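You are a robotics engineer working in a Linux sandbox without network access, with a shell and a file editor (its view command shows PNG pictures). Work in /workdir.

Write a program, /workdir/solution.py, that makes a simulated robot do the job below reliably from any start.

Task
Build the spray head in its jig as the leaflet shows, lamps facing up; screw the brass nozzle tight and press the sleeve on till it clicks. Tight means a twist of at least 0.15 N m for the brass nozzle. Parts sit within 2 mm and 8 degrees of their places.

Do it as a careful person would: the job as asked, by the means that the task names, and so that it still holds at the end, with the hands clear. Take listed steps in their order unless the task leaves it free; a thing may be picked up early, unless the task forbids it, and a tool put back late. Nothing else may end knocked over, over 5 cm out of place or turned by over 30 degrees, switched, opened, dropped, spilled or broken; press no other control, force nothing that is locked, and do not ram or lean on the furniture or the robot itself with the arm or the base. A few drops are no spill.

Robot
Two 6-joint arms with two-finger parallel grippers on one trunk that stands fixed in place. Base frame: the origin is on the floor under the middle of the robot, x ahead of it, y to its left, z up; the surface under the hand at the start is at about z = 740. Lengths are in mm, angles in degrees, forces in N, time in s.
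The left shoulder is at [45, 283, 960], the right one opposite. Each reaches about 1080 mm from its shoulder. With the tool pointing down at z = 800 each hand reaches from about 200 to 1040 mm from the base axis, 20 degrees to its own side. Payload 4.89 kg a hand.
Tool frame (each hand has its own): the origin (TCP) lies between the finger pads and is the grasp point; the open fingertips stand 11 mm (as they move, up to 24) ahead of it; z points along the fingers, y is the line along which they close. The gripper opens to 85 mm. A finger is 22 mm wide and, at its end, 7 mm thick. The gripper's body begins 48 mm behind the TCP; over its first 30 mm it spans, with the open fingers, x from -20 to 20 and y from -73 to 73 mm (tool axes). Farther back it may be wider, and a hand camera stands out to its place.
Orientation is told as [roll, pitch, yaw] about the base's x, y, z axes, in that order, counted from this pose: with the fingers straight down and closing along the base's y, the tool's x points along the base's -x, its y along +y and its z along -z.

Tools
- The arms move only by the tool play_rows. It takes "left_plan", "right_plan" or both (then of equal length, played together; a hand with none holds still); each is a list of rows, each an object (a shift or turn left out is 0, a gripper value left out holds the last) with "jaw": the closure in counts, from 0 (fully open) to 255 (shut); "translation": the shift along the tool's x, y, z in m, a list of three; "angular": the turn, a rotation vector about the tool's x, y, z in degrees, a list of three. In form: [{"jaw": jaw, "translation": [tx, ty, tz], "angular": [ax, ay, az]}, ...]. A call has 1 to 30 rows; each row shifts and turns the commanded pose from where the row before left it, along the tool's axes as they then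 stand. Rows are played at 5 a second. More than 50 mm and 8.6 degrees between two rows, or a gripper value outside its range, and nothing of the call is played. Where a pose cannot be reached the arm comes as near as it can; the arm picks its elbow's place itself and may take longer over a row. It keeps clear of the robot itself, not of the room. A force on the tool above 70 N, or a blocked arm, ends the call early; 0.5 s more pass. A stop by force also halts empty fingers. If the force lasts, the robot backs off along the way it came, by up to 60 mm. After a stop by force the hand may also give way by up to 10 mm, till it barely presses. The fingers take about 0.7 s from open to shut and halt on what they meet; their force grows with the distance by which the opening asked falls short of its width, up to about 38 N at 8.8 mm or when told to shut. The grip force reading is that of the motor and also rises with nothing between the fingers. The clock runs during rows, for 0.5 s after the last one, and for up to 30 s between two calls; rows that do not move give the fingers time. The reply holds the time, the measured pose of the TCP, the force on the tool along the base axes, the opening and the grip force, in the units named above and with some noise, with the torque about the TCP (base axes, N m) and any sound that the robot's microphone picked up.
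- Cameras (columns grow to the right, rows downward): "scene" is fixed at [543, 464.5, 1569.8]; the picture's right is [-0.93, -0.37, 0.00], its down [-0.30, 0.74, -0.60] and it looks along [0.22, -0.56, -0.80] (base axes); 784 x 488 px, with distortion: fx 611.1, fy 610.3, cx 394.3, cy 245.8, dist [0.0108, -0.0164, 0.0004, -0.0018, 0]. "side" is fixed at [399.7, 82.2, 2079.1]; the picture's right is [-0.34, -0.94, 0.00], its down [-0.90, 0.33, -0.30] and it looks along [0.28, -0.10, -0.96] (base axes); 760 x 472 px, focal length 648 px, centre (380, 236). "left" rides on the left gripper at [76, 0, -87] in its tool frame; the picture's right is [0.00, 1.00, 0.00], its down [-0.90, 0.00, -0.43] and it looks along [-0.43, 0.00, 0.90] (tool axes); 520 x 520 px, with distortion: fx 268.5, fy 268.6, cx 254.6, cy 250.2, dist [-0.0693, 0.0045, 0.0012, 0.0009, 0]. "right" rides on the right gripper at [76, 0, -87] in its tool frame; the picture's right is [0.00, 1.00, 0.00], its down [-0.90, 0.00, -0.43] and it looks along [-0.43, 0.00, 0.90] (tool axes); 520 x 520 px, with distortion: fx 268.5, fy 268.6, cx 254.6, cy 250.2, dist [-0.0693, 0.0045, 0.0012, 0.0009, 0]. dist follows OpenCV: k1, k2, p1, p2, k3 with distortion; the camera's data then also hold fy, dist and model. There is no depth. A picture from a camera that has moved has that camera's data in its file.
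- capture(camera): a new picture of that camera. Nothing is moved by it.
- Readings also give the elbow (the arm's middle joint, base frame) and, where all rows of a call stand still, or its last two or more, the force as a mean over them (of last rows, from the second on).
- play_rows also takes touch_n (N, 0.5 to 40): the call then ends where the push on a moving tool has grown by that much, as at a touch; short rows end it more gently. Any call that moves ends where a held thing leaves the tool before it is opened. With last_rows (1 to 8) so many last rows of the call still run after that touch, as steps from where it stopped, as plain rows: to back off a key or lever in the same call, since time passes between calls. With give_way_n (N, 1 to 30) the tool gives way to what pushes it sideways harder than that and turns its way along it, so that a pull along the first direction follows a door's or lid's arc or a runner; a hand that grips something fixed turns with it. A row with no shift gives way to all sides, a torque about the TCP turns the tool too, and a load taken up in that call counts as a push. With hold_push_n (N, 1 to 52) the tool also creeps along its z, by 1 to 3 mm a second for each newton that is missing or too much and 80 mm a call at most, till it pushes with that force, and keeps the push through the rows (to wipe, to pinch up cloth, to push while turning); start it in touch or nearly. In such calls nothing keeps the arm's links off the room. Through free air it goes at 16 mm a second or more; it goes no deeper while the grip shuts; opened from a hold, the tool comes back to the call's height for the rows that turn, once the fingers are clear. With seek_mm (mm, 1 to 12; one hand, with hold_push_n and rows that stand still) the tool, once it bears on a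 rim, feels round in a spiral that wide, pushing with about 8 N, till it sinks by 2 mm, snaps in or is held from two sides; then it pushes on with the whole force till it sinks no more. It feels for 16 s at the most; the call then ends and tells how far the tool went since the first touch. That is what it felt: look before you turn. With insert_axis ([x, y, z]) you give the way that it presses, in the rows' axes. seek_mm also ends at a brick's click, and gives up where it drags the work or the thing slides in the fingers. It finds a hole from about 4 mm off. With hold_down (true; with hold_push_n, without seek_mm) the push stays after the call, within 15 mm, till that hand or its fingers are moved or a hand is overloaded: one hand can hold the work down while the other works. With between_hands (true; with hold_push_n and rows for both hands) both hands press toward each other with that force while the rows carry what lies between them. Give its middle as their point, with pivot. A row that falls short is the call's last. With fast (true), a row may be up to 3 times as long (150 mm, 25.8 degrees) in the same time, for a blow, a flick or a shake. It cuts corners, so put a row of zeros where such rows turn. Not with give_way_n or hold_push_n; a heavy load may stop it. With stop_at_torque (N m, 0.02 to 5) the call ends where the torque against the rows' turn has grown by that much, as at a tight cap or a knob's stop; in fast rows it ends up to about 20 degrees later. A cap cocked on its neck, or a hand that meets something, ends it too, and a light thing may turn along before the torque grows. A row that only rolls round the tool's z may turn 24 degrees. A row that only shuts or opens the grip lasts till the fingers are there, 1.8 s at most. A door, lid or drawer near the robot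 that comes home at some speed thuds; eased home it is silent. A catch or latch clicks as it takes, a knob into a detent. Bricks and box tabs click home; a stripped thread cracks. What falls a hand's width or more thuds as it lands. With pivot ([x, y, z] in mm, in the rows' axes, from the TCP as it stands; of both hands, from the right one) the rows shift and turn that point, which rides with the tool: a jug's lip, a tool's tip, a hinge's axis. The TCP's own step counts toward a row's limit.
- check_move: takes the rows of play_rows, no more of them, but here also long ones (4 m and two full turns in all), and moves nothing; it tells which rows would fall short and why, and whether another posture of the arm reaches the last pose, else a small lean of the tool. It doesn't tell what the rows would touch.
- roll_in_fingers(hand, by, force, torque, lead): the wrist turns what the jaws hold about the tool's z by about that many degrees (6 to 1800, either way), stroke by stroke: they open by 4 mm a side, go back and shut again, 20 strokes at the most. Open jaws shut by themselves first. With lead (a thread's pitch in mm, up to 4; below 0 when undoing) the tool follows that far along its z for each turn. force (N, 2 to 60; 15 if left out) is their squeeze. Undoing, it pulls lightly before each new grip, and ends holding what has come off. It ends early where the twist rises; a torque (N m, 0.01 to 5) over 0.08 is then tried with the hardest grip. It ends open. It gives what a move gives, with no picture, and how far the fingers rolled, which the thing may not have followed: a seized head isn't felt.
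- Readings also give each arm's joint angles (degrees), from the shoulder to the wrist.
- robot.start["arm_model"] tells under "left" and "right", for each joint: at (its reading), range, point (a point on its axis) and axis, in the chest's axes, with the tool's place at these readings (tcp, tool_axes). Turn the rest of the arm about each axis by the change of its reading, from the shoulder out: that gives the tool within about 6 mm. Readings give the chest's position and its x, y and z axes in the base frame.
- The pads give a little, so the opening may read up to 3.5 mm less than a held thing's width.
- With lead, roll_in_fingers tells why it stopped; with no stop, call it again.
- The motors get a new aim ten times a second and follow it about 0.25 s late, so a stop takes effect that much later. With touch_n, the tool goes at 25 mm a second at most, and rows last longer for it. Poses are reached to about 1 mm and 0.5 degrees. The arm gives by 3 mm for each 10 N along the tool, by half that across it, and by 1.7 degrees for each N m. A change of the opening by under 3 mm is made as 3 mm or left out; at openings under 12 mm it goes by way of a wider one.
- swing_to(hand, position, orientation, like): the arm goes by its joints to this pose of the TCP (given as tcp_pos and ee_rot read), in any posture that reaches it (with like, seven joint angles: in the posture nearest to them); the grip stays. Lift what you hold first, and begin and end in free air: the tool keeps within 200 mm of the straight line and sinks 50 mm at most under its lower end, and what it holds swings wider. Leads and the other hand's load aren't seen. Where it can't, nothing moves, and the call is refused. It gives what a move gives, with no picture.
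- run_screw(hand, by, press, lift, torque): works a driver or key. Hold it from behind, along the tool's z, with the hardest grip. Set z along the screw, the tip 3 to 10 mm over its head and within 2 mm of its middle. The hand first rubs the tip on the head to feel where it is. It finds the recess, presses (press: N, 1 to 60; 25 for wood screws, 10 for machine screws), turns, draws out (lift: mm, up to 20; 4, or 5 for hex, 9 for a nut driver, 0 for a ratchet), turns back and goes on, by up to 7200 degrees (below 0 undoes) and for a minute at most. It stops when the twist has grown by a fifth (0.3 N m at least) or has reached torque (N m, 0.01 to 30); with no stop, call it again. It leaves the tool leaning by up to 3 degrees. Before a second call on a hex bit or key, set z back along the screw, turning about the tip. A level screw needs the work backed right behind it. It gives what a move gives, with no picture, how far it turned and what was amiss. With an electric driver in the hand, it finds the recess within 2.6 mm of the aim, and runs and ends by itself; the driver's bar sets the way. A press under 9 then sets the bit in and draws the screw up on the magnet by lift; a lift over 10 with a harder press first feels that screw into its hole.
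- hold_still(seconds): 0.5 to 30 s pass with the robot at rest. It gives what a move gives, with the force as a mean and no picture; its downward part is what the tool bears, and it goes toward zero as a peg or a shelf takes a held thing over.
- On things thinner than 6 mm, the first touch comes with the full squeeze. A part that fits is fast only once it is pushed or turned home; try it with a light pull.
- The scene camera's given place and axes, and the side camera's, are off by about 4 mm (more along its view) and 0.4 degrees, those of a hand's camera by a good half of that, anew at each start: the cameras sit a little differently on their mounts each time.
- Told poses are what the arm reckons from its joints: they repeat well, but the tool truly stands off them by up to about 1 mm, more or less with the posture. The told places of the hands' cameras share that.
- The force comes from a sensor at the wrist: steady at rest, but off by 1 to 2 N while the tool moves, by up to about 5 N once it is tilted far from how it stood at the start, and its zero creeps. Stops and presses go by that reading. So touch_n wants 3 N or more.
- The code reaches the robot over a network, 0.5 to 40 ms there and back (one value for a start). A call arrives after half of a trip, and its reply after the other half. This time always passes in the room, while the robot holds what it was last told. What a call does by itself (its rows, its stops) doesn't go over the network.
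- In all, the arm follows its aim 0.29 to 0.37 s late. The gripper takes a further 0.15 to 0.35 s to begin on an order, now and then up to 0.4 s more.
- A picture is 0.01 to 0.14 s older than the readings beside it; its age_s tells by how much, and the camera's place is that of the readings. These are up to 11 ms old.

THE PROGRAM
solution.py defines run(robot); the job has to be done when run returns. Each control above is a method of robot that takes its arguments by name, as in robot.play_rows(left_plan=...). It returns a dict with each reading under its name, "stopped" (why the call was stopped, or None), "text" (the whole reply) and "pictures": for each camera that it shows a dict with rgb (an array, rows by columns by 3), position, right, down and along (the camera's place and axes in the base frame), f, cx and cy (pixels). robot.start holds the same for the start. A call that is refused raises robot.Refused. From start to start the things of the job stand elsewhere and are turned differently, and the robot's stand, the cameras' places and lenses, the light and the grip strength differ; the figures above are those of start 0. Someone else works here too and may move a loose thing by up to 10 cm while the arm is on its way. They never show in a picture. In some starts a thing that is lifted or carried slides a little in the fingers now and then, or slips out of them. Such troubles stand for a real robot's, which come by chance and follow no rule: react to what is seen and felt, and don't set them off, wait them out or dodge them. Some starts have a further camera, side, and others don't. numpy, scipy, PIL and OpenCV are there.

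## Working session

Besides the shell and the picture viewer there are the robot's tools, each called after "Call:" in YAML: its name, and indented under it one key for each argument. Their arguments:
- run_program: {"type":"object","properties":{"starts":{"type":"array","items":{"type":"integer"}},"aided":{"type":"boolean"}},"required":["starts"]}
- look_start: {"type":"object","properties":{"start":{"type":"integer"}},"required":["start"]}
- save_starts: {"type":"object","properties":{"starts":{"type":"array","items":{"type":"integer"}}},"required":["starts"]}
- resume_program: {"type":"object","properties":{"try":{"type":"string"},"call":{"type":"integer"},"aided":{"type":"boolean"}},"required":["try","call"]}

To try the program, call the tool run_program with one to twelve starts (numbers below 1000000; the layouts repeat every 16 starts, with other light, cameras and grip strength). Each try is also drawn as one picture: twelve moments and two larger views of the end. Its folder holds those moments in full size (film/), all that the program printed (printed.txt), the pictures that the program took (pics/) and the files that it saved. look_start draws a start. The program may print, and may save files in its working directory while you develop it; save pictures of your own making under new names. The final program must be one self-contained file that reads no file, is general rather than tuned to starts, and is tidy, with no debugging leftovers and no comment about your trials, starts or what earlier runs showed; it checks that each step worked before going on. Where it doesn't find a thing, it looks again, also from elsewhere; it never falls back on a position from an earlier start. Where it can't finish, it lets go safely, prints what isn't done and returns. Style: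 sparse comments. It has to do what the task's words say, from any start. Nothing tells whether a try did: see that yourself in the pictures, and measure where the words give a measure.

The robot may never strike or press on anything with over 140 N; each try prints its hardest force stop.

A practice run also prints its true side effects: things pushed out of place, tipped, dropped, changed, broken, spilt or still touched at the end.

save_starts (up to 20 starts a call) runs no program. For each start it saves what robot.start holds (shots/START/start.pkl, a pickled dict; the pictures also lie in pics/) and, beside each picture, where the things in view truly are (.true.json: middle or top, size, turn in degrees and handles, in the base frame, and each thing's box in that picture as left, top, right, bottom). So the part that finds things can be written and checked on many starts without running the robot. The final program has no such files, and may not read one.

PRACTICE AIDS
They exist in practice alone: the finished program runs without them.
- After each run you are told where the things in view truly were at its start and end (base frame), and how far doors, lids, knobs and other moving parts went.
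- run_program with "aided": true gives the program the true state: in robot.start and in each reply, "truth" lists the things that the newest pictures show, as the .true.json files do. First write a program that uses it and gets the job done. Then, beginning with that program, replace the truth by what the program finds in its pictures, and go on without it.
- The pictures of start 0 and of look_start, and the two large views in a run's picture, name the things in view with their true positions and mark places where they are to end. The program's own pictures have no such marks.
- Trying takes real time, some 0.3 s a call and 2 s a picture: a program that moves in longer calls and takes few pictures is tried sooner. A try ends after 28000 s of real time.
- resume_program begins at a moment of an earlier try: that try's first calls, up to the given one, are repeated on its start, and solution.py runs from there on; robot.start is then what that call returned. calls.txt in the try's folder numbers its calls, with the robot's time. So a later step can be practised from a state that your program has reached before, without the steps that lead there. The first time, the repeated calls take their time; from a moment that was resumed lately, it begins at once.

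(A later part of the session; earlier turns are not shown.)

```bash
cd /workdir; cat src/c_parts.py src/d_hand.py; cat dev/hook.py
```

```text
# ---------------------------------------------------------------- the parts

class Part:
    """Its frame has the origin under its lower end and z up its axis, as it is assembled.

    band: the stretch to grip, of the given width; fingers: the lowest that a finger may reach beside it.
    Heights over the pocket's floor: entry, where the close fit begins; guided, from where it finds its own way;
    rest, where it comes to lie. period: the turn after which it looks the same, unless it is round.
    share: how much of its outline has to be seen to believe that it is there.
    """

    def __init__(self, name, colour, shapes, length, radius, band, width, fingers, entry, guided, rest,
                 reversible=False, period=None, share=0.6):
        self.name, self.colour, self.shapes, self.length, self.radius = name, colour, shapes, length, radius
        self.band, self.width, self.fingers = band, width, fingers
        self.entry, self.guided, self.rest = entry, guided, rest
        self.reversible, self.period, self.share = reversible, period, share
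        self.middle = Z * length / 2
        self.round = [s for s in shapes if isinstance(s, Lathe)]
        profile = np.concatenate([np.linspace(s.outline[:-1], s.outline[1:], 5).reshape(-1, 2) for s in self.round])
        if isinstance(shapes[0], Box):
            profile = np.r_[profile, [(shapes[0].half[0], h) for h in (0, shapes[0].half[2])]]
        self.skin = np.unique(np.round([level(a) * r + Z * h for r, h in profile for a in range(0, 360, 30)]), axis=0)

    def placed(self, middle, axis):
        R = swing(Z, axis)
        return Pose(middle - R @ self.middle, R)


BODY = Part("head body", "white",
            [Box((-11, -11, 0), (11, 11, 14), "white"),
             Lathe([(0, 14), (18.5, 14), (18.5, 21), (16.2, 21), (16.2, 30.8), (7, 30.8), (7, 56), (4.5, 56),
                    (4.5, 34), (0, 34)], "white")],
            56, 18.5, band=(35, 56), width=14, fingers=33.5, entry=10, guided=4, rest=0, period=90, share=0.75)
LAMP = Part("lamp ring", "blue",
            [tube(16, 7.6, 0, 1.7, "blue")] + [Box((9.8, -2, 1.7), (13.8, 2, 3.6), "white", 45 * k) for k in range(8)],
            3.6, 16, band=(-1.5, 3.6), width=32, fingers=-6, entry=56, guided=42, rest=31, period=45, share=0.52)
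LENS = Part("lens ring", "mint", [tube(16, 7.8, 0, 9, "mint")],
            9, 16, band=(1, 9), width=32, fingers=-3, entry=56, guided=43, rest=35, reversible=True)
STRAINER = Part("strainer", "green",
                [Lathe([(0, 0), (4, 0), (4, 15), (0, 15)], "steel"),
                 Lathe([(0, 15), (6, 15), (6, 25), (3, 25), (3, 17), (0, 17)], "green")],
                25, 6, band=(17, 25), width=12, fingers=6, entry=56, guided=48, rest=41)
CORE = Part("swirl core", "red", [Lathe([(0, 0), (2.4, 0), (2.4, 6), (6, 6), (6, 15), (3.6, 18), (0, 18)], "red")],
            18, 6, band=(8, 15), width=12, fingers=-3, entry=66, guided=63, rest=60)
NOZZLE = Part("brass nozzle", "gold",
              [Lathe([(7.6, 0), (11.1, 0), (11.1, 37), (2, 42), (0, 42), (0, 35), (7.6, 35)], "gold")],
              42, 11.3, band=(14, 37), width=22.4, fingers=7, entry=56, guided=52, rest=49)
SLEEVE = Part("head sleeve", "white", [tube(19, 16.6, 0, 52, "white")],
              52, 19, band=(20, 52), width=38, fingers=13, entry=44, guided=27, rest=22.8, reversible=True, share=0.78)
PARTS = [BODY, LAMP, LENS, STRAINER, CORE, NOZZLE, SLEEVE]
NOZZLE_HOME, NOZZLE_LEAD, NOZZLE_TWIST = 45.0, 1.5, 0.25
FLOORS = (0, 8, 12, 22)  # over the table: itself, a kitting board, the jig's plate and its frame


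def stands(pose):
    return abs(pose.axis[2]) > 0.8


def resting_axes(part, propped):
    """The directions in which a loose part's axis may point; propped: also steeply, as against an edge."""
    rises = ((65, 0) if part.length < part.radius else (0, 14, -14)) + (32, -32, 50, -50) * propped
    axes = [Z, -Z] + [turn(Z * yaw) @ turn(Y * -rise) @ X for rise in rises for yaw in range(0, 360, 30 if abs(rise) > 20 else 15)]
    return [a for a in axes if not (part.reversible or part is LAMP) or a @ (Z + 0.01 * level(7)) > 0]


def likely_poses(part, views, near, reach, others, floors, propped, possible):
    """A few rough poses, each with another axis, of a loose part that lies within reach of a point."""
    step = max(1.6 / np.mean([v.scale(near) for v in views]), reach / 9)
    gap = max(2.0, 0.8 * step * views[0].scale(near))
    shifts, tries, picked = grid((reach, step, X), (reach, step, Y)), [], []
    for axis in resting_axes(part, propped):
        pose = part.placed(near, axis)
        pose = pose.moved(Z * (TABLE - pose.out(part.skin)[:, 2].min()))
        tries += best_shifts(part.round, pose, views, np.array([shifts + Z * f for f in floors]), others, gap)
    for _, pose in sorted(tries, key=lambda t: -t[0]):
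        if len(picked) < 5 + 2 * propped and all(angle(pose.axis, p.axis) > 22 for p in picked) and possible(pose):
            picked.append(pose)
    return picked


def foot_turn(pose, views, others):
    slack = (0.2, 0.2, 0.2, *(0.2 + 3 * np.abs(pose.axis)))
    return best_fit(refine(BODY.shapes[:1], pose.spun(yaw), views, (2, 1.5), slack, [(BODY.round, pose), *others])
                    for yaw in range(0, 90, 6)).pose


def lamps_turn(pose, views):
    """The eight lamps show as a wave of brightness round the ring; without it they are on the far side."""
    over = Pose(Z * LAMP.round[0].high, turn(X * 180))
    t, seen_from = np.radians(np.arange(0, 360, 3.75)), []
    for view in views:
        facing = pose if pose.into(view.camera.p)[2] > 0 else pose @ over
        ring = facing.out(np.c_[11.8 * np.cos(t), 11.8 * np.sin(t), 0 * t + 3.4])
        seen = view.sees(ring)
        if seen.sum() > 40:
            light = np.log(sample(view.image, view.project(ring))[seen, 1] + 8)
            seen_from.append((((light - light.mean()) * np.exp(8j * t[seen])).mean(), facing))
    wave, facing = max(seen_from, key=lambda s: abs(s[0]), default=(1, pose))
    note("  lamps", abs(wave))
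    return facing.spun(np.degrees(np.angle(wave)) / 8) if abs(wave) > 0.08 else facing @ over


def bore_turn(pose, views, others):
    """The nozzle's outline is much the same either way round; its open end is told by the dark bore."""
    over, light = Pose(Z * 38, turn(X * 180)), []
    for end in (pose, pose @ over):
        inside = end.out(grid((4, 1, X), (4, 1, Y), (1.5, 0.5, Z)))
        facing = [-unit(end.into(v.camera.p))[2] * v.sees(inside, others).mean() for v in views]
        view = views[np.argmax(facing)]
        light.append(np.percentile(sample(view.image, view.project(inside))[:, 1], 15) if max(facing) > 0.2 else 45)
    note("  bore", light)
    return pose if light[0] <= light[1] else pose @ over


def completed(part, fit, views, others):
    """Adds to the fit of a round outline what that does not tell: how the foot or the lamps are turned."""
    if not part.period:
        return fit
    pose = foot_turn(fit.pose, views, others) if part is BODY else lamps_turn(fit.pose, views)
    return refine(part.shapes, pose, views, (2, 1.5, 1.5), (1, 1, 1, 2, 2, 3), others, part.middle)


# ---------------------------------------------------------------- the arms

def camera_pose(picture):
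    R = np.array([picture["right"], picture["down"], picture["along"]], float).T
    return Pose(picture["position"], Rotation.from_matrix(R).as_matrix())


def jaw_for(opening):
    return int(np.clip(round((85.3 - opening) * 3), 0, 255))


class Hand:
    def __init__(self, rig, name):
        start = rig.robot.start
        self.rig, self.name, self.side = rig, name, 1 if name == "left" else -1
        self.shoulder = np.add(start["chest position"], start["arm_model"][name]["point"][0])
        self.read(start)
        self.aim, self.doubt, self.held = self.pose, 1.0, None
        picture = start["pictures"][name]
        self.told_mount = self.pose.inverse() @ camera_pose(picture)
        self.mount = calibrate_mount(picture, self.told_mount)

    def read(self, reply):
        def value(key):
            return np.array(reply[f"{self.name}_{key}"], float)
        self.pose = Pose(value("tcp_pos"), Rotation.from_euler("xyz", value("ee_rot"), degrees=True).as_matrix() @ TOOL_DOWN)
        self.opening, self.squeeze, self.torque = float(value("opening")), float(value("grip_force")), value("wrist_torque")
        self.force = value("mean force" if f"{self.name}_mean force" in reply else "contact_force")

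    def lost_its_part(self):
        return self.held is not None and self.opening < self.held.part.width - 5

    def posture(self, pose):
        """How far the arm is stretched at a pose, the heading of its plane, and the turn of its last joint."""
        wrist = pose.p - 242 * pose.axis - self.shoulder
        plane = heading(wrist) + self.side * np.degrees(np.arcsin(134 / max(norm(wrist[:2]), 135)))
        across = level(plane + 90)
        outward = unit(np.cross(pose.axis, across))
        roll = heading((-pose.R[:, 0] @ outward, -pose.R[:, 1] @ outward))
        return norm(wrist - 100 * outward + self.side * 134 * across), plane, roll

    def reaches(self, pose):
        stretch, _, roll = self.posture(pose)
        return 260 < stretch < 800 and abs(roll) < 166

    def facing(self, point):
        return self.posture(Pose(point, TOOL_DOWN))[1]

    def unwound(self, pose):
        """The pose as place, lean and yaw, with the yaw counted the way that the wrist can turn."""
        lean = swing(-Z, pose.axis)
        _, plane, roll = self.posture(pose)
        yaw = heading(-(lean.T @ pose.R)[:, 0])
        return np.r_[pose.p, turn_of(lean), plane + roll + wrap(yaw - plane - roll)]

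    def path(self, goals, stride, start=None):
        poses, start = [], start or self.aim
        for goal in goals:
            a, b = self.unwound(start), self.unwound(goal)
            count = max(norm(b[:3] - a[:3]) / stride, (norm(b[3:6] - a[3:6]) + abs(b[6] - a[6])) / 8.4)
            for q in np.linspace(a, b, int(np.ceil(count - 1e-3)) + 1)[1:]:
                poses.append(Pose(q[:3], turn(q[3:6]) @ tool_axes(q[6])))
            start = goal
        return poses or [start]

    def row_to(self, pose):
        step, self.aim = self.aim.inverse() @ pose, pose
        self.doubt += (norm(step.p) / 40) ** 2 + (norm(turn_of(step.R)) / 30) ** 2
        return {"translation": (step.p / 1000).tolist(), "angular": turn_of(step.R).tolist()}

    def track(self, trust):
        """Rows add to the commanded pose, which is not told: follow it through the noisy poses reached."""
        off = np.r_[self.pose.p - self.aim.p, turn_of(self.pose.R @ self.aim.R.T)]
        if not trust or norm(off[:3]) > 4 or norm(off[3:]) > 2:
            self.aim, self.doubt = self.pose, 1.0
            return
        gain = self.doubt / (self.doubt + 1)
        self.aim = Pose(self.aim.p + gain * off[:3], turn(gain * off[3:]) @ self.aim.R)
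        self.doubt = gain + 0.05

    def move(self, *goals, stride=45.0, opening=None, **options):
        return self.rig.move({self: goals}, stride, {self: opening}, **options)

    def wait(self, rows=2, opening=None, **options):
        return self.rig.play({self: [self.aim] * rows}, {self: opening}, **options)

    def call(self, control, **arguments):
        reply = getattr(self.rig.robot, control)(hand=self.name, **arguments)
        self.rig.read(reply)
        self.track(False)
        return reply

    def look(self):
        picture = self.rig.robot.capture(camera=self.name)["pictures"][self.name]
        tool = camera_pose(picture) @ self.told_mount.inverse()
        other = self.rig.other(self)
        view = View(picture, tool @ self.mount, [(gripper(self.opening), tool), (gripper(other.opening), other.pose)])
        view.tool = tool
        return view


class Rig:
    def __init__(self, robot):
        self.robot = robot
        self.hands = [Hand(self, "left"), Hand(self, "right")]

    def other(self, hand):
        return self.hands[hand is self.hands[0]]

    def read(self, reply):
        for hand in self.hands:
            hand.read(reply)

    def play(self, paths, openings={}, **options):
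        count, reply = max(map(len, paths.values()), default=0), None
        for first in range(0, count, 30):
            plans = {}
            for hand, path in paths.items():
                rows = [hand.row_to(path[min(i, len(path) - 1)]) for i in range(first, min(first + 30, count))]
                if openings.get(hand) is not None:
                    rows[0]["jaw"] = jaw_for(openings[hand])
                plans[hand.name + "_plan"] = rows
            reply = self.robot.play_rows(**plans, **options)
            self.read(reply)
            for hand in paths:
                hand.track(not reply["stopped"] and "hold_push_n" not in options)
            if any(hand.lost_its_part() for hand in self.hands):
                raise Trouble("a part slipped out of the fingers")
            if reply["stopped"]:
                break
        return reply

    def move(self, goals, stride=45.0, openings={}, **options):
        """Takes each hand through its poses and lets it come to rest."""
        paths = {hand: hand.path(poses, stride) for hand, poses in goals.items()}
        return self.play({hand: path + path[-1:] for hand, path in paths.items()}, openings, **options)


import pickle as _pk, time as _tm
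np.set_printoptions(suppress=True, precision=2, linewidth=200)
_log = dict(views=[], notes=[])
_look = Hand.look
def _hooked(self):
    v = _look(self); o = self.rig.other(self); pic = _last_pic[0]
    v.index = len(_log['views'])
    _pk.dump(dict(name=self.name, pic={k: pic[k] for k in pic}, tool=(v.tool.p, v.tool.R), mount=(self.mount.p, self.mount.R), opening=self.opening,
                  other=(o.pose.p, o.pose.R, o.opening), truth=dict(_truth)), open('view%03d.pkl' % v.index, 'wb'))
    _log['views'].append(1)
    return v
Hand.look = _hooked
_last_pic = [None]; _truth = {}
class _Spy:
    def __init__(s, robot):
        s._r = robot; s.start = robot.start; s.Refused = robot.Refused; s._see(robot.start); s.n = 0; s.t = 0
        s.f = open('trace.txt', 'w')
    def _see(s, r):
        for t in r.get('truth') or []:
            if isinstance(t, dict): _truth[t['name']] = t
    def __getattr__(s, k):
        f = getattr(s._r, k)
        def g(**kw):
            _dump(s.n)
            r = f(**kw); s._see(r); s.n += 1; s.t = r.get('t', s.t)
            if k == 'capture':
                _last_pic[0] = r['pictures'][kw['camera']]
                s.f.write('%d capture %s view%03d\n' % (s.n, kw['camera'], len(_log['views'])))
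            elif k != 'check_move':
                hs = [h for h in ('left', 'right') if h + '_plan' in kw or kw.get('hand') == h]
                opts = {a: b for a, b in kw.items() if not a.endswith('_plan')}
                s.f.write('%d t%.1f %s %s %s' % (s.n, s.t, k, opts or '', ' | '.join('%s n%d %s %s F%s T%s o%s g%s' % (h[0], len(kw.get(h + '_plan', [])), r[h + '_tcp_pos'], r[h + '_ee_rot'], r[h + '_contact_force'], r[h + '_wrist_torque'], r[h + '_opening'], r[h + '_grip_force']) for h in hs)))
                known = ("left joints allow a turn about the tool's z of", "right joints allow a turn about the tool's z of", 'stopped', 'text', 't', 'pictures', 'truth', 'chest position', 'chest axes')
                extra = {a: b for a, b in r.items() if a not in known and not any(a == h + '_' + x for h in ('left', 'right') for x in ('tcp_pos', 'ee_rot', 'contact_force', 'wrist_torque', 'opening', 'grip_force', 'joint angles', 'elbow', 'mean force'))}
                s.f.write((' STOP ' + str(r['stopped']).split('; the commanded')[0].replace('the force on the tool changed by as much as was asked', 'touch') if r['stopped'] else '') + (' EXTRA ' + str(extra) if extra else '') + '\n')
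            s.f.flush()
            return r
        return g
_job = [None]; _states = {}
_init = Job.__init__
def _pr(p): return None if p is None else (p.p.tolist(), p.R.tolist())
def _dump(n):
    j = _job[0]
    if j is None or not hasattr(j, 'built'): return
    _states[n] = dict(jig=_pr(j.jig), leaflet=_pr(j.leaflet), loose={p.name: _pr(q) for p, q in j.loose.items()}, built={p.name: _pr(q) for p, q in j.built.items()},
                      hands=[dict(mount=_pr(h.mount), told=_pr(h.told_mount), shoulder=h.shoulder.tolist(), held=h.held and (h.held.part.name, _pr(h.held.pose))) for h in j.hands])
    _pk.dump(_states, open('states.pkl', 'wb'))
def _hinit(self, robot):
    _job[0] = self
    S = globals().get('_STATE')
    if not S: return _init(self, robot)
    reply = robot.hold_still(seconds=0.5); P = {p.name: p for p in PARTS}
    def _h(h, rig, name):
        d = S['hands'][name == 'right']; h.rig, h.name, h.side = rig, name, 1 if name == 'left' else -1
        h.shoulder = np.array(d['shoulder']); h.read(reply); h.aim, h.doubt = h.pose, 1.0
        h.mount, h.told_mount = Pose(*d['mount']), Pose(*d['told']); h.held = d['held'] and Held(P[d['held'][0]], Pose(*d['held'][1]))
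    Hand.__init__ = _h; _init(self, robot)
    self.jig, self.leaflet = Pose(*S['jig']), Pose(*S['leaflet'])
    self.loose = {P[k]: Pose(*v) for k, v in S['loose'].items()}; self.built = {P[k]: Pose(*v) for k, v in S['built'].items()}
Job.__init__ = _hinit
_spy = [None]
def note(*a):
    _spy[0].f.write('   # ' + ' '.join(str(np.round(x, 2)) if isinstance(x, (float, np.ndarray, np.floating)) else str(x) for x in a) + '\n'); _spy[0].f.flush()
def _err(part, pose):
    t = _truth.get(part.name); m = pose.out(part.middle)
    return 'at %s ax %s' % (np.round(m), np.round(pose.axis, 2)) + (' err %s' % np.round(m - t['centre'], 1) if t else '')
_run = run
def run(robot):
    _spy[0] = _Spy(robot)
    _run(_spy[0])
```

```bash
cd /workdir; cat src/e_survey.py src/f_grip.py src/g_bench.py
```

```text
# ---------------------------------------------------------------- finding things

class JigFrame:
    """The blue frame round the pocket; its origin lies in the middle of the pocket's floor."""

    def __init__(self, outer=26.5, pocket=11.5, high=10.0):
        self.walls = [Box((-outer, pocket, 0), (outer, outer, high), "blue", 90 * k) for k in range(4)]
        side = [((outer, outer, high * u), Z, X, Y) for u in (0.25, 0.5, 0.75)]
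        for u in np.linspace(-0.9, 0.9, 12):
            side += [((outer * u, outer, high), X, Y, Z), ((outer * u, outer, 0), X, Y, -Z), ((pocket * u, pocket, high), X, -Y, Z)]
        rows = np.concatenate([np.array(side) @ turn(Z * 90 * k).T for k in range(4)])
        self.fixed = Edges(*rows.transpose(1, 0, 2), np.full(len(rows), "blue"))

    def edges(self, eye):
        return self.fixed

    def hides(self, points, eye, margin):
        return np.any([wall.hides(points, eye, margin) for wall in self.walls], axis=0)


JIG = JigFrame()
JIG_PLATE = Box((-50, -55, -12), (50, 55, 0))
LEAFLET = Box((0, -210, 0), (3, 210, 285))
LEAFLET_LEAN = turn(Y * 22)
CELL = 2.0
PLAN = np.stack(np.meshgrid(np.arange(260, 1240, CELL), np.arange(-620, 620, CELL), TABLE + 10, indexing="ij"), -1)[:, :, 0]


def from_above(view, image):
    if not hasattr(view, "plan"):
        view.plan = view.project(PLAN).astype(np.float32)
    return cv2.remap(image, view.plan, None, cv2.INTER_LINEAR)


def cells_of(points):
    cells = np.round((points[..., :2] - PLAN[0, 0, :2]) / CELL).astype(int)
    return tuple(np.clip(cells, 0, np.array(PLAN.shape[:2]) - 1).T)


def spots(views, colour, size, height, fixtures=()):
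    """Places where a patch of that colour and size stands out at a height over the table, the clearest first."""
    found = []
    for view in views:
        like, eye = view.layer(colour)[..., 3], view.camera.p

        def along_rays(points, h):
            return eye + (points.reshape(-1, 3) - eye) * (eye[2] - TABLE - h) / (eye[2] - PLAN[0, 0, 2])
        if colour == "white":
            like = like * ramp(view.image[..., 1], 90, 235)
        like = from_above(view, like)
        for shape, pose in fixtures:
            covered = shape.hides(pose.into(along_rays(PLAN[::2, ::2], 1)), pose.into(eye), 3)
            like *= ~covered.reshape(len(like) // 2, -1).repeat(2, 0).repeat(2, 1)
        inner, outer = (cv2.GaussianBlur(like, (0, 0), k * size / CELL) for k in (0.25, 0.7))
        peak = inner - 1.15 * outer
        cells = (peak == cv2.dilate(peak, np.ones((9, 9)))) & (peak > 0.025)
        points = along_rays(PLAN[cells], height)
        keep = view.sees(points)
        found += list(zip((peak[cells] * np.minimum(380 / norm(points - eye), 1) ** 2)[keep], points[keep]))
    places = []
    for _, point in sorted(found, key=lambda f: -f[0]):
        if all(norm(point - p) > size * 0.4 + 12 for p in places):
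            places.append(point)
    return places


def seen_as(views, colour):
    like = np.max([from_above(v, cv2.blur(v.layer(colour)[..., 3], (3, 3))) for v in views], axis=0)
    return cv2.medianBlur((like > 0.5).astype(np.uint8), 5)


def find_tall_things(views, jig, leaflet):
    """The cells that the leaflet, the cartons and the wall take up, and points on the last two."""
    card = seen_as(views, "card") * (PLAN[..., 0] > jig.p[0]) * (np.abs(PLAN[..., 1] - leaflet.p[1]) > 280)
    card = cv2.dilate(card, np.ones((21, 21)))
    cartons = np.zeros_like(card)
    for outline in cv2.findContours(card, cv2.RETR_EXTERNAL, cv2.CHAIN_APPROX_SIMPLE)[0]:
        if cv2.contourArea(outline) * CELL ** 2 > 100 ** 2:
            cv2.fillConvexPoly(cartons, cv2.convexHull(outline), 1)
    table_rows = np.flatnonzero((seen_as(views, "table") > cartons).mean(1) > 0.04)
    back = max(PLAN[table_rows, 0, 0].max(initial=0), jig.p[0] + 250)
    footprint = PLAN[::8, ::8][cartons[::8, ::8] > 0]
    wall = grid((620, 20, Y), (200, 20, Z)) + (back, 0, TABLE + 200)
    points = np.concatenate([footprint + Z * h for h in range(10, 151, 20)] + [wall])
    local = Pose(leaflet.p, leaflet.R @ LEAFLET_LEAN.T).into(PLAN)
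    behind = (local[..., 0] > 8) & (np.abs(local[..., 1]) < 205)
    return behind | (cartons > 0) | (PLAN[..., 0] > back - 25), points


def bare_spot(views, obstacles, wish):
    """A place near the wished one with bare table all round."""
    bare = seen_as(views, "table")
    bare[cells_of(obstacles)] = 0
    room = cv2.distanceTransform(np.pad(bare, 1), cv2.DIST_L2, 3)[1:-1, 1:-1] * CELL
    worth = np.minimum(room, 95) - 0.2 * norm(PLAN - wish)
    return at_height(PLAN[np.unravel_index(np.argmax(worth), worth.shape)], TABLE)


def best_views(views, point, count=3):
    ring = point + grid((14, 14, X), (14, 14, Y))
    worth = [view.sees(ring).mean() ** 2 * view.scale(point) for view in views]
    return [views[i] for i in np.argsort(worth)[::-1][:count] if worth[i] > 0.4 * max(worth)]


def find_jig(views):
    fits = []
    for spot in spots(views, "blue", 50, 18)[:5]:
        some, shifts = best_views(views, spot), grid((36, 2, X), (36, 2, Y))
        tries = [best_shift([JIG], Pose(at_height(spot, TABLE + 12), turn(Z * yaw)), some, shifts) for yaw in range(-40, 50, 10)]
        if some:
            fits.append(refine([JIG], max(tries, key=lambda t: t[0])[1], some, slack=(6, 6, 1, 0.1, 0.1, 8)))
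    return best_fit(fits)


def find_leaflet(views, jig):
    """The middle of the lower edge of the sheet that leans behind the jig."""
    across, up = np.linspace(-200, 200, 17), np.linspace(10, 130, 5)
    paper = [(0, y, 7) for y in across] + [(0, s * 202, z) for s in (-1, 1) for z in up]
    beside = [(0, s * 222, z) for s in (-1, 1) for z in up]
    points = np.r_[np.array(paper + beside) @ LEAFLET_LEAN.T, [(-9, y, 0) for y in across]]
    sign = np.where(np.arange(len(points)) < len(paper), 1, -1)
    bright = [cv2.GaussianBlur(v.layer("white")[..., 3] * ramp(v.image[..., 1], 110, 200), (0, 0), 1.2) for v in views]
    for image, view in zip(bright, views):
        image[view.image[..., 1] < 45] = np.nan
    best = Pose(at_height(jig.p + X * 140, TABLE))
    for reach, step, yaws in ((100, 6, range(-12, 13, 4)), (12, 2, range(-3, 4))):
        shifts, tries = grid((reach, step, X), (2 * reach, 2.5 * step, Y)), []
        for yaw in yaws:
            pose = Pose(best.p, turn(Z * yaw) @ best.R)
            score = np.zeros(len(shifts))
            for image, view in zip(bright, views):
                pixels = view.project(pose.out(points) + shifts[:, None])
                inside = ((pixels > 0) & (pixels < view.size)).all(-1)
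                score += (np.nan_to_num(sample(image, pixels) - 0.4) * inside) @ sign
            tries.append((score.max(), pose.moved(shifts[np.argmax(score)])))
        best = max(tries, key=lambda t: t[0])[1]
    return Pose(best.p, best.R @ LEAFLET_LEAN)


# ---------------------------------------------------------------- room to move, and grips

CAMERA_AND_WRIST = [Box((54, -25, -116), (100, 25, -68)), Box((30, -10, -135), (70, 10, -95)), Box((-48, -48, -300), (48, 48, -150))]
SLIM = [0, 1, 4, 6]  # which of the hand's shapes are the fingers' ends
Grip = namedtuple("Grip", "cost hand tool opening")


@lru_cache(None)
def hand_shapes(opening):
    return gripper(opening) + CAMERA_AND_WRIST


@lru_cache(None)
def hand_corners(opening):
    signs = np.array(list(product((-1, 1), repeat=3)))
    return np.array([s.frame.out(signs * s.half) for s in hand_shapes(opening)])


def finger_room(tool, opening, points):
    """The gap from the fingers to the nearest of the points, and that from the rest of the hand to them or the table."""
    local = tool.into(points)
    local = local[(np.abs(local[:, :2]) < 130).all(1) & (local[:, 2] > -330) & (local[:, 2] < 55)]
    gaps = np.array([s.distance(local).min(initial=30.0) for s in hand_shapes(round(opening))])
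    above = tool.out(hand_corners(round(opening)))[..., 2].min(1) - TABLE
    return gaps[SLIM].min(), np.delete(np.minimum(gaps, above), SLIM).min()


def wrist_room(hand, tool, points):
    wrist = tool.p - 242 * tool.axis
    across = level(hand.posture(tool)[1] + 90)
    joint = wrist - 100 * unit(np.cross(tool.axis, across))
    balls = [(wrist + joint) / 2, joint, joint + 70 * hand.side * across, joint + 140 * hand.side * across]
    return min(min(norm(points - b).min(), b[2] - TABLE) for b in balls) - 62


def pad_place(part, pose, R, floor, to_insert):
    """The tool's pose that lays the pads best on the part's band, and the length of their contact."""
    tip, middle = fingertip(part.width), np.mean(part.band)
    heights = np.arange(part.band[0] - 20, part.band[1], 0.5) + 0.25
    spots_on_pad = grid((10, 1, X), (13, 0.5, Z)) + Z * (tip - 13)
    axis = R.T @ pose.axis
    line = spots_on_pad[:, None] + (heights - middle)[:, None] * axis
    covered = (np.abs(line[..., 0]) < 11) & (line[..., 2] < tip) & (line[..., 2] > tip - 37)
    contact = 0.5 * covered[:, heights > part.band[0]].sum(1)
    places = pose.out(Z * middle) - spots_on_pad @ R.T
    corners = places[:, None] + np.array([(x, s * (part.width / 2 + 7), tip) for x in (-11, 11) for s in (-1, 1)]) @ R.T
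    allowed = corners[..., 2].min(1) > floor + {LAMP: -0.7, CORE: 2.4}.get(part, 1.2)
    if to_insert or part is BODY:
        allowed &= ~covered[:, heights < part.band[0]].any(1) & (pose.into(corners)[..., 2].min(1) > part.fingers)
    worth = np.minimum(contact, 22) - 0.15 * np.abs(spots_on_pad[:, 0]) - 0.02 * np.abs(spots_on_pad[:, 2] - tip + 8)
    best = np.argmax(np.where(allowed, worth, -99))
    return Pose(places[best], R), contact[best] * allowed[best]


def over_board(tool, opening, views, hidden):
    """The share of the fingertips that would come down on a kitting board."""
    ends = [(x, s * (opening / 2 + y), fingertip(opening)) for x in (-12, -6, 0, 6, 12) for y in (-3, 3, 9) for s in (-1, 1)]
    ends = tool.out(ends)
    ends = ends[ends[:, 2] < TABLE + 9.5]
    if not len(ends) or not views:
        return 0.0
    ends[:, 2] = TABLE + 8
    grey = [np.where(v.sees(ends, hidden), sample(v.layer("white"), v.project(ends))[:, 3], np.nan) for v in views]
    return float((np.fmin.reduce(grey) > 0.5).sum() / 10)


def grip_cost(hand, tool, opening, obstacles):
    """How tight and awkward it is to bring an open hand to a pose; None where it cannot be done."""
    slim, bulk = np.min([finger_room(tool @ Pose(-Z * back), opening, obstacles) for back in (0, 25, 55)], axis=0)
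    wrist = wrist_room(hand, tool, obstacles)
    if slim < 0.5 or bulk < 4 or wrist < 5:
        return None
    stretch, _, roll = hand.posture(tool)
    tight = 1.5 * max(0, 5 - slim) ** 2 + 0.3 * max(0, 16 - bulk) ** 1.5 + 0.2 * max(0, 30 - wrist)
    return tight + 25 * abs(tool.R[2, 1]) + abs(roll) / 40 + 0.1 * max(0, stretch - 760) + max(0, -hand.side * tool.p[1]) / 25


def grips(hands, part, pose, pitches, obstacles, views=(), to_insert=True):
    """Ways to take a part. pitches: angles between the fingers and the part's axis, each with a cost."""
    found, lowest = [], max(pose.out(part.skin)[:, 2].min(), TABLE)
    floors = [lowest - 5] * int(lowest > TABLE + 13) + [TABLE + h for h in FLOORS if lowest - 5 <= TABLE + h < lowest + 9]
    for flip in (np.eye(3), turn(X * 180))[:1 + part.reversible]:
        pose = pose @ Pose(part.middle - flip @ part.middle, flip)
        spins = range(0, 360, 10)
        if not stands(pose):
            spins = [heading(pose.R.T @ Z) + side + k for side in (0, 180) for k in (0, -12, 12, -24, 24)]
        for (pitch, cost), spin in product(pitches, spins):
            R = pose.R @ tool_axes(spin, pitch)
            for floor in floors if R[2, 2] < -0.4 else ():
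                tool, contact = pad_place(part, pose, R, floor, to_insert)
                able = [h for h in hands if h.reaches(tool) and h.reaches(tool @ Pose(-Z * 60))]
                if contact < 2.5 or not able:
                    break
                board = min(1, over_board(tool, part.width + 10, views, [(part.round, pose)])) if floor == TABLE else 0
                ways = []
                for hand, play in product(able, (16, 9)):
                    extra = grip_cost(hand, tool, part.width + play, obstacles)
                    if extra is not None:
                        ways.append(Grip(cost + extra + 25 * board + 24 / contact + (16 - play) * 0.4, hand, tool, part.width + play))
                found += ways
                if ways and not board:
                    break
    return found


# ---------------------------------------------------------------- moving about and looking

CRUISE = 55.0
SURVEYS = [((830, 215), (590, 170)), ((700, 400), (720, 130), (880, 330), (450, 300))]


class Bench:
    """What is known of the things on the table, and the ways to move among them."""

    def __init__(self, robot):
        self.rig = Rig(robot)
        self.hands = self.rig.hands
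        self.jig = self.leaflet = self.barred = self.tall = None
        self.loose, self.built, self.overview = {}, {}, []
        self.not_there = {part: [] for part in PARTS}

    def nearest(self, point):
        return min(self.hands, key=lambda h: norm(h.shoulder - point))

    def obstacles(self, without=None):
        sheet = grid((210, 12, Y), (144, 12, Z)) + Z * 144
        plate, frame = grid((50, 5, X), (55, 5, Y)), grid((26, 4.3, X), (26, 4.3, Y)) + Z * 10
        cloud = [self.tall, self.leaflet.out(sheet), self.jig.out(plate), self.jig.out(frame)]
        cloud += [pose.out(part.skin) for part, pose in {**self.loose, **self.built}.items() if part is not without]
        return np.concatenate(cloud)

    def stack(self, without=None):
        return [(p.round, pose) for p, pose in self.built.items() if p is not without] + [([JIG], self.jig)]

    def fixtures(self):
        return [([LEAFLET], self.leaflet), ([JIG_PLATE], self.jig)] + self.stack()

    def room(self, hand, tool, points, opening):
        """The gap that a hand, with what it holds, would leave to the points."""
        gap = min(*finger_room(tool, opening, points), wrist_room(hand, tool, points))
        if hand.held:
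            local = (tool @ hand.held.pose).into(points)
            gap = min(gap, *(s.distance(local).min() for s in hand.held.part.round))
        return gap

    def altitude(self, hand, tool, opening):
        """How far the lowest point of a hand, with what it holds, would be over the table."""
        points = hand_corners(round(opening)).reshape(-1, 3)
        if hand.held:
            points = np.r_[points, hand.held.pose.out(hand.held.part.skin)]
        return tool.out(points)[:, 2].min() - TABLE

    def route(self, hand, goal, opening):
        """The ends of the lowest clear way across, over where the hand is and over the goal."""
        points, start = self.obstacles(), hand.aim
        for height in range(int(min(start.p[2], goal.p[2])), 1100, 15):
            ends = [Pose(at_height(p.p, max(height, p.p[2])), p.R) for p in (start, goal)]
            if all(self.altitude(hand, p, opening) > CRUISE and self.room(hand, p, points, opening) > 14
                   for p in [ends[0]] + hand.path(ends[1:], 25, ends[0])):
                return ends
        raise Trouble(f"no clear way for the {hand.name} arm")

    def travel(self, hand, goal, opening=None):
        """Up, across and down; the last bit by feel where a stray part could be in the way."""
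        widest = max(hand.opening, opening or 0)
        up, over = self.route(hand, goal, widest)
        near = goal.moved(Z * np.clip(CRUISE - self.altitude(hand, goal, widest), 0, over.p[2] - goal.p[2]))
        if widest > hand.opening + 3 and up.p[2] > hand.aim.p[2] + 5:
            hand.move(up)
        reply = hand.move(up, over, near, opening=opening)
        arrived = not reply["stopped"] and norm(hand.pose.p - near.p) < 5
        if arrived and near.p[2] > goal.p[2] + 1:
            arrived = not hand.move(goal, stride=5, touch_n=8)["stopped"]
        if not arrived:
            hand.move(hand.aim.moved(25 * unit(up.p - hand.aim.p) + Z * 25), stride=15)
            raise Trouble(f"the {hand.name} arm did not get to its place")

    def park(self, hand):
        home = Pose((470, 400 * hand.side, 980), tool_axes(0))
        if norm(hand.pose.p - home.p) > 20:
            self.travel(hand, home, 85.3)

    def look_from(self, hand, tool):
        """Takes an open hand to the nearest pose, drawn back and up from this one, that is free and within reach."""
        points, back = self.obstacles(), unit(at_height(hand.shoulder - tool.p, 0))
        for rise, away in sorted(product(range(0, 121, 20), range(0, 181, 20)), key=sum):
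            pose = tool.moved(back * away + Z * rise)
            if hand.reaches(pose) and self.room(hand, pose, points, 85) > 18 and self.altitude(hand, pose, 85) > 43:
                return self.travel(hand, pose, 85.3)
        raise Trouble("no place to look from")

    def survey(self, stations):
        views = []
        self.rig.move({h: [Pose(at_height(h.aim.p, 1000), h.aim.R)] for h in self.hands if h.aim.p[2] < 960})
        for x, y in stations:
            self.rig.move({h: [Pose((x, y * h.side, 1030 if x > 850 else 1000), tool_axes(0))] for h in self.hands},
                          openings=dict.fromkeys(self.hands, 85.3))
            views += [h.look() for h in self.hands]
        self.overview = views
        if self.jig is None:
            fit = find_jig(views)
            if fit is None or fit.share < 0.7:
                return
            self.jig = Pose(at_height(fit.pose.p, TABLE + 12), turn(Z * heading(fit.pose.R[:, 0])))
            self.leaflet = find_leaflet(views, self.jig)
            self.barred, self.tall = find_tall_things(views, self.jig, self.leaflet)
            note("jig", self.jig.p, fit.score, "leaflet", self.leaflet.p)
        for part in reversed(PARTS):
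            if part not in self.built:
                self.search(part, views)

    def possible(self, part, give, pose):
        """Whether a loose part could be at this pose without reaching into the table, the jig or the work."""
        skin = pose.out(part.skin)
        local = self.jig.into(skin)
        out = np.abs(local[:, :2]).max(1)
        floor = np.select([(out < 13) & (part is BODY), out < 24, out < 47], [-5, 5, -5], -12 - give)
        inside = [s.depth_at(place.into(skin)).max() for p, place in self.built.items() for s in p.round]
        return (local[:, 2] > floor).all() and max(inside, default=0) < 3

    def locate(self, part, views, spot, reach, close):
        """The best fit of a loose part near a spot. Close views also tell whether that pose rests on something."""
        by_jig = bool(norm((spot - self.jig.p)[:2]) < 80)
        floors = (0, 4, 8, 12, 17, 22) if part.length < part.radius else FLOORS[:4 if by_jig else 2]
        others, possible = self.fixtures(), partial(self.possible, part, 5 if close else 25)
        starts = likely_poses(part, views, spot, reach, others, floors, close or by_jig and bool(self.not_there[part]), possible)
        if close:
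            starts.append(self.loose[part])
        fits = [refine(part.round, pose, views, windows, others=others, pivot=part.middle)
                for pose in starts for windows in [(6, 4, 3, 2, 1.5), (3, 2.5, 2, 1.5)][:1 + int(stands(pose))]]

        def worth(fit):
            gap = np.abs(fit.pose.out(part.skin)[:, 2].min() - TABLE - 1 - np.array(floors)).min()
            slanting = 0.45 < abs(fit.pose.axis[2]) < 0.93
            return fit.score * np.sqrt(fit.share) * (1 - 0.25 * close * ramp(gap, 1.5, 3)) * (1 - 0.12 * slanting)
        return max((fit for fit in fits if possible(fit.pose)), key=worth, default=None)

    def search(self, part, views):
        """Looks for a part all over the views. One that went missing at the jig may lie on it without standing out."""
        self.loose.pop(part, None)
        unlikely = self.not_there[part] + [pose.out(other.middle) for other, pose in self.loose.items()]

        def worth(fit):
            return fit.score * fit.share ** 2 * 0.6 ** sum(norm(fit.pose.out(part.middle) - p) < 25 for p in unlikely)
        masks = [(LEAFLET, self.leaflet), (JIG_PLATE if part.colour == "white" else JIG, self.jig)]
        places = spots(views, part.colour, 2 * part.radius, min(part.radius, part.length) + 4, masks)
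        places = [p for p in places if not self.barred[cells_of(p)]][:7 if part.colour == "white" else 4]
        if any(norm((p - self.jig.p)[:2]) < 80 for p in self.not_there[part]):
            places += [self.jig.p + 33 * level(a) for a in range(0, 360, 60)]
        fits = []
        for spot in places:
            some = best_views(views, spot)
            fit = some and self.locate(part, some, spot, 15 + 0.6 * part.radius, False)
            if fit and fit.score > 0.12 and fit.share > 0.75 * part.share and not self.barred[cells_of(fit.pose.out(part.middle))]:
                fits.append(fit)
                if fit.share > part.share + 0.1 and worth(fit) > 0.55 * part.share ** 2:
                    break
        if fits:
            self.loose[part] = max(fits, key=worth).pose
        note("search", part.name, [(round(f.score, 2), round(f.share, 2)) for f in fits], fits and _err(part, self.loose[part]))

    def inspect(self, part, leniency):
        """Looks closely, from two sides, where the part was last seen. Gives the views if it is there."""
        spot = self.loose[part].out(part.middle)
        hand = self.nearest(spot)
        self.park(self.rig.other(hand))
        yaw, views, apart = hand.facing(spot), [], 100 if part is NOZZLE else 60
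        for side in sorted((-apart, apart), key=lambda s: norm(spot + s * level(yaw + 90) - hand.pose.p)):
            place = at_height(spot - 20 * level(yaw) + side * level(yaw + 90), TABLE + 115)
            self.look_from(hand, Pose(place, tool_axes(yaw, -20)))
            views.append(hand.look())
        fit = self.locate(part, views, spot, 12, True)
        if fit and part is NOZZLE:
            fit = refine(part.round, bore_turn(fit.pose, views, self.fixtures()), views, others=self.fixtures(), pivot=part.middle)
        fit = fit and completed(part, fit, views, self.fixtures())
        note("inspect", part.name, hand.name, fit and fit.score, fit and fit.share, fit and _err(part, fit.pose), yaw)
        if not fit or fit.score < 0.2 - leniency / 3 or fit.share < part.share - leniency:
            self.not_there[part].append(spot)
            return self.search(part, views)
        self.loose[part] = fit.pose
        return views

    def find(self, part):
        surveys = iter(SURVEYS * 2)
        for misses in range(12):
            if part in self.loose and misses % 4 < 3:
                views = self.inspect(part, 0.012 * misses)
                if views:
                    return views
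            elif stations := next(surveys, None):
                self.survey(stations)
        raise Missing(f"the {part.name} is nowhere to be seen")

    def watch(self, hand, height):
        """Brings the other hand's camera to look across the working hand's own."""
        watcher = self.rig.other(hand)
        yaw = heading(hand.aim.R[:, 1]) - 90 + 85 * hand.side
        R = tool_axes(yaw, -35)
        eye = self.jig.p + Z * (height + 75) - 190 * level(yaw)
        self.look_from(watcher, Pose(eye - R @ watcher.mount.p, R))

    def sight(self, hand, mark, others):
        """A picture, how far off it shows the mark (a built part, or with None the jig), and the line of sight."""
        shapes, pose = (mark.round, self.built[mark]) if mark else ([JIG], self.jig)
        others = [s for s in self.stack() if s[1] is not pose] + list(others)
        view = hand.look()
        shifts = grid((6, 0.7, view.camera.R[:, 0]), (6, 0.7, view.camera.R[:, 1]))
        _, near = best_shift(shapes, pose, [view], shifts, others)
        fit = best_fit(refine(shapes, start, [view], windows, (1.5, 1.5, 1.5, 0.02, 0.02, 0.02 if mark else 0.5), others)
                       for start, windows in ((near, (3, 2, 1.5, 1.5)), (pose, (3, 2, 1.5, 1.5)), (pose, (7, 5, 3, 2, 1.5))))
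        note("  sight", view.index, fit.score, fit.share, fit.count, fit.pose.p - pose.p)
        if fit.score < 0.15:
            raise Disturbed("the work in the jig is not seen as it was left")
        seen = pose.out(trace(shapes, fit.pose, view, others).point.mean(0))
        return view, Pose(fit.pose.p - pose.p, fit.pose.R), unit(seen - view.camera.p)

    def register(self, hand, mark, others=()):
        """Corrects the known place of the work to where this hand sees it."""
        view, off, ray = self.sight(hand, mark, others)
        shift = off.p - ray * off.p[2] / min(ray[2], -0.7)
        view.camera = view.camera.moved(-Z * shift[2])
        self.jig = Pose(self.jig.p + at_height(shift, 0), self.jig.R if mark else turn(Z * heading(off.R[:, 0])))
        self.built = {part: pose.moved(at_height(shift, 0)) for part, pose in self.built.items()}
        return view

    def both_views(self, hand, mark, others):
        """Pictures from both hands that agree on the place of the mark."""
        own = self.register(hand, mark, others)
        view, off, ray = self.sight(self.rig.other(hand), mark, others)
        view.camera = view.camera.moved(ray * (off.p @ ray) - off.p)
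        return [own, view]
```

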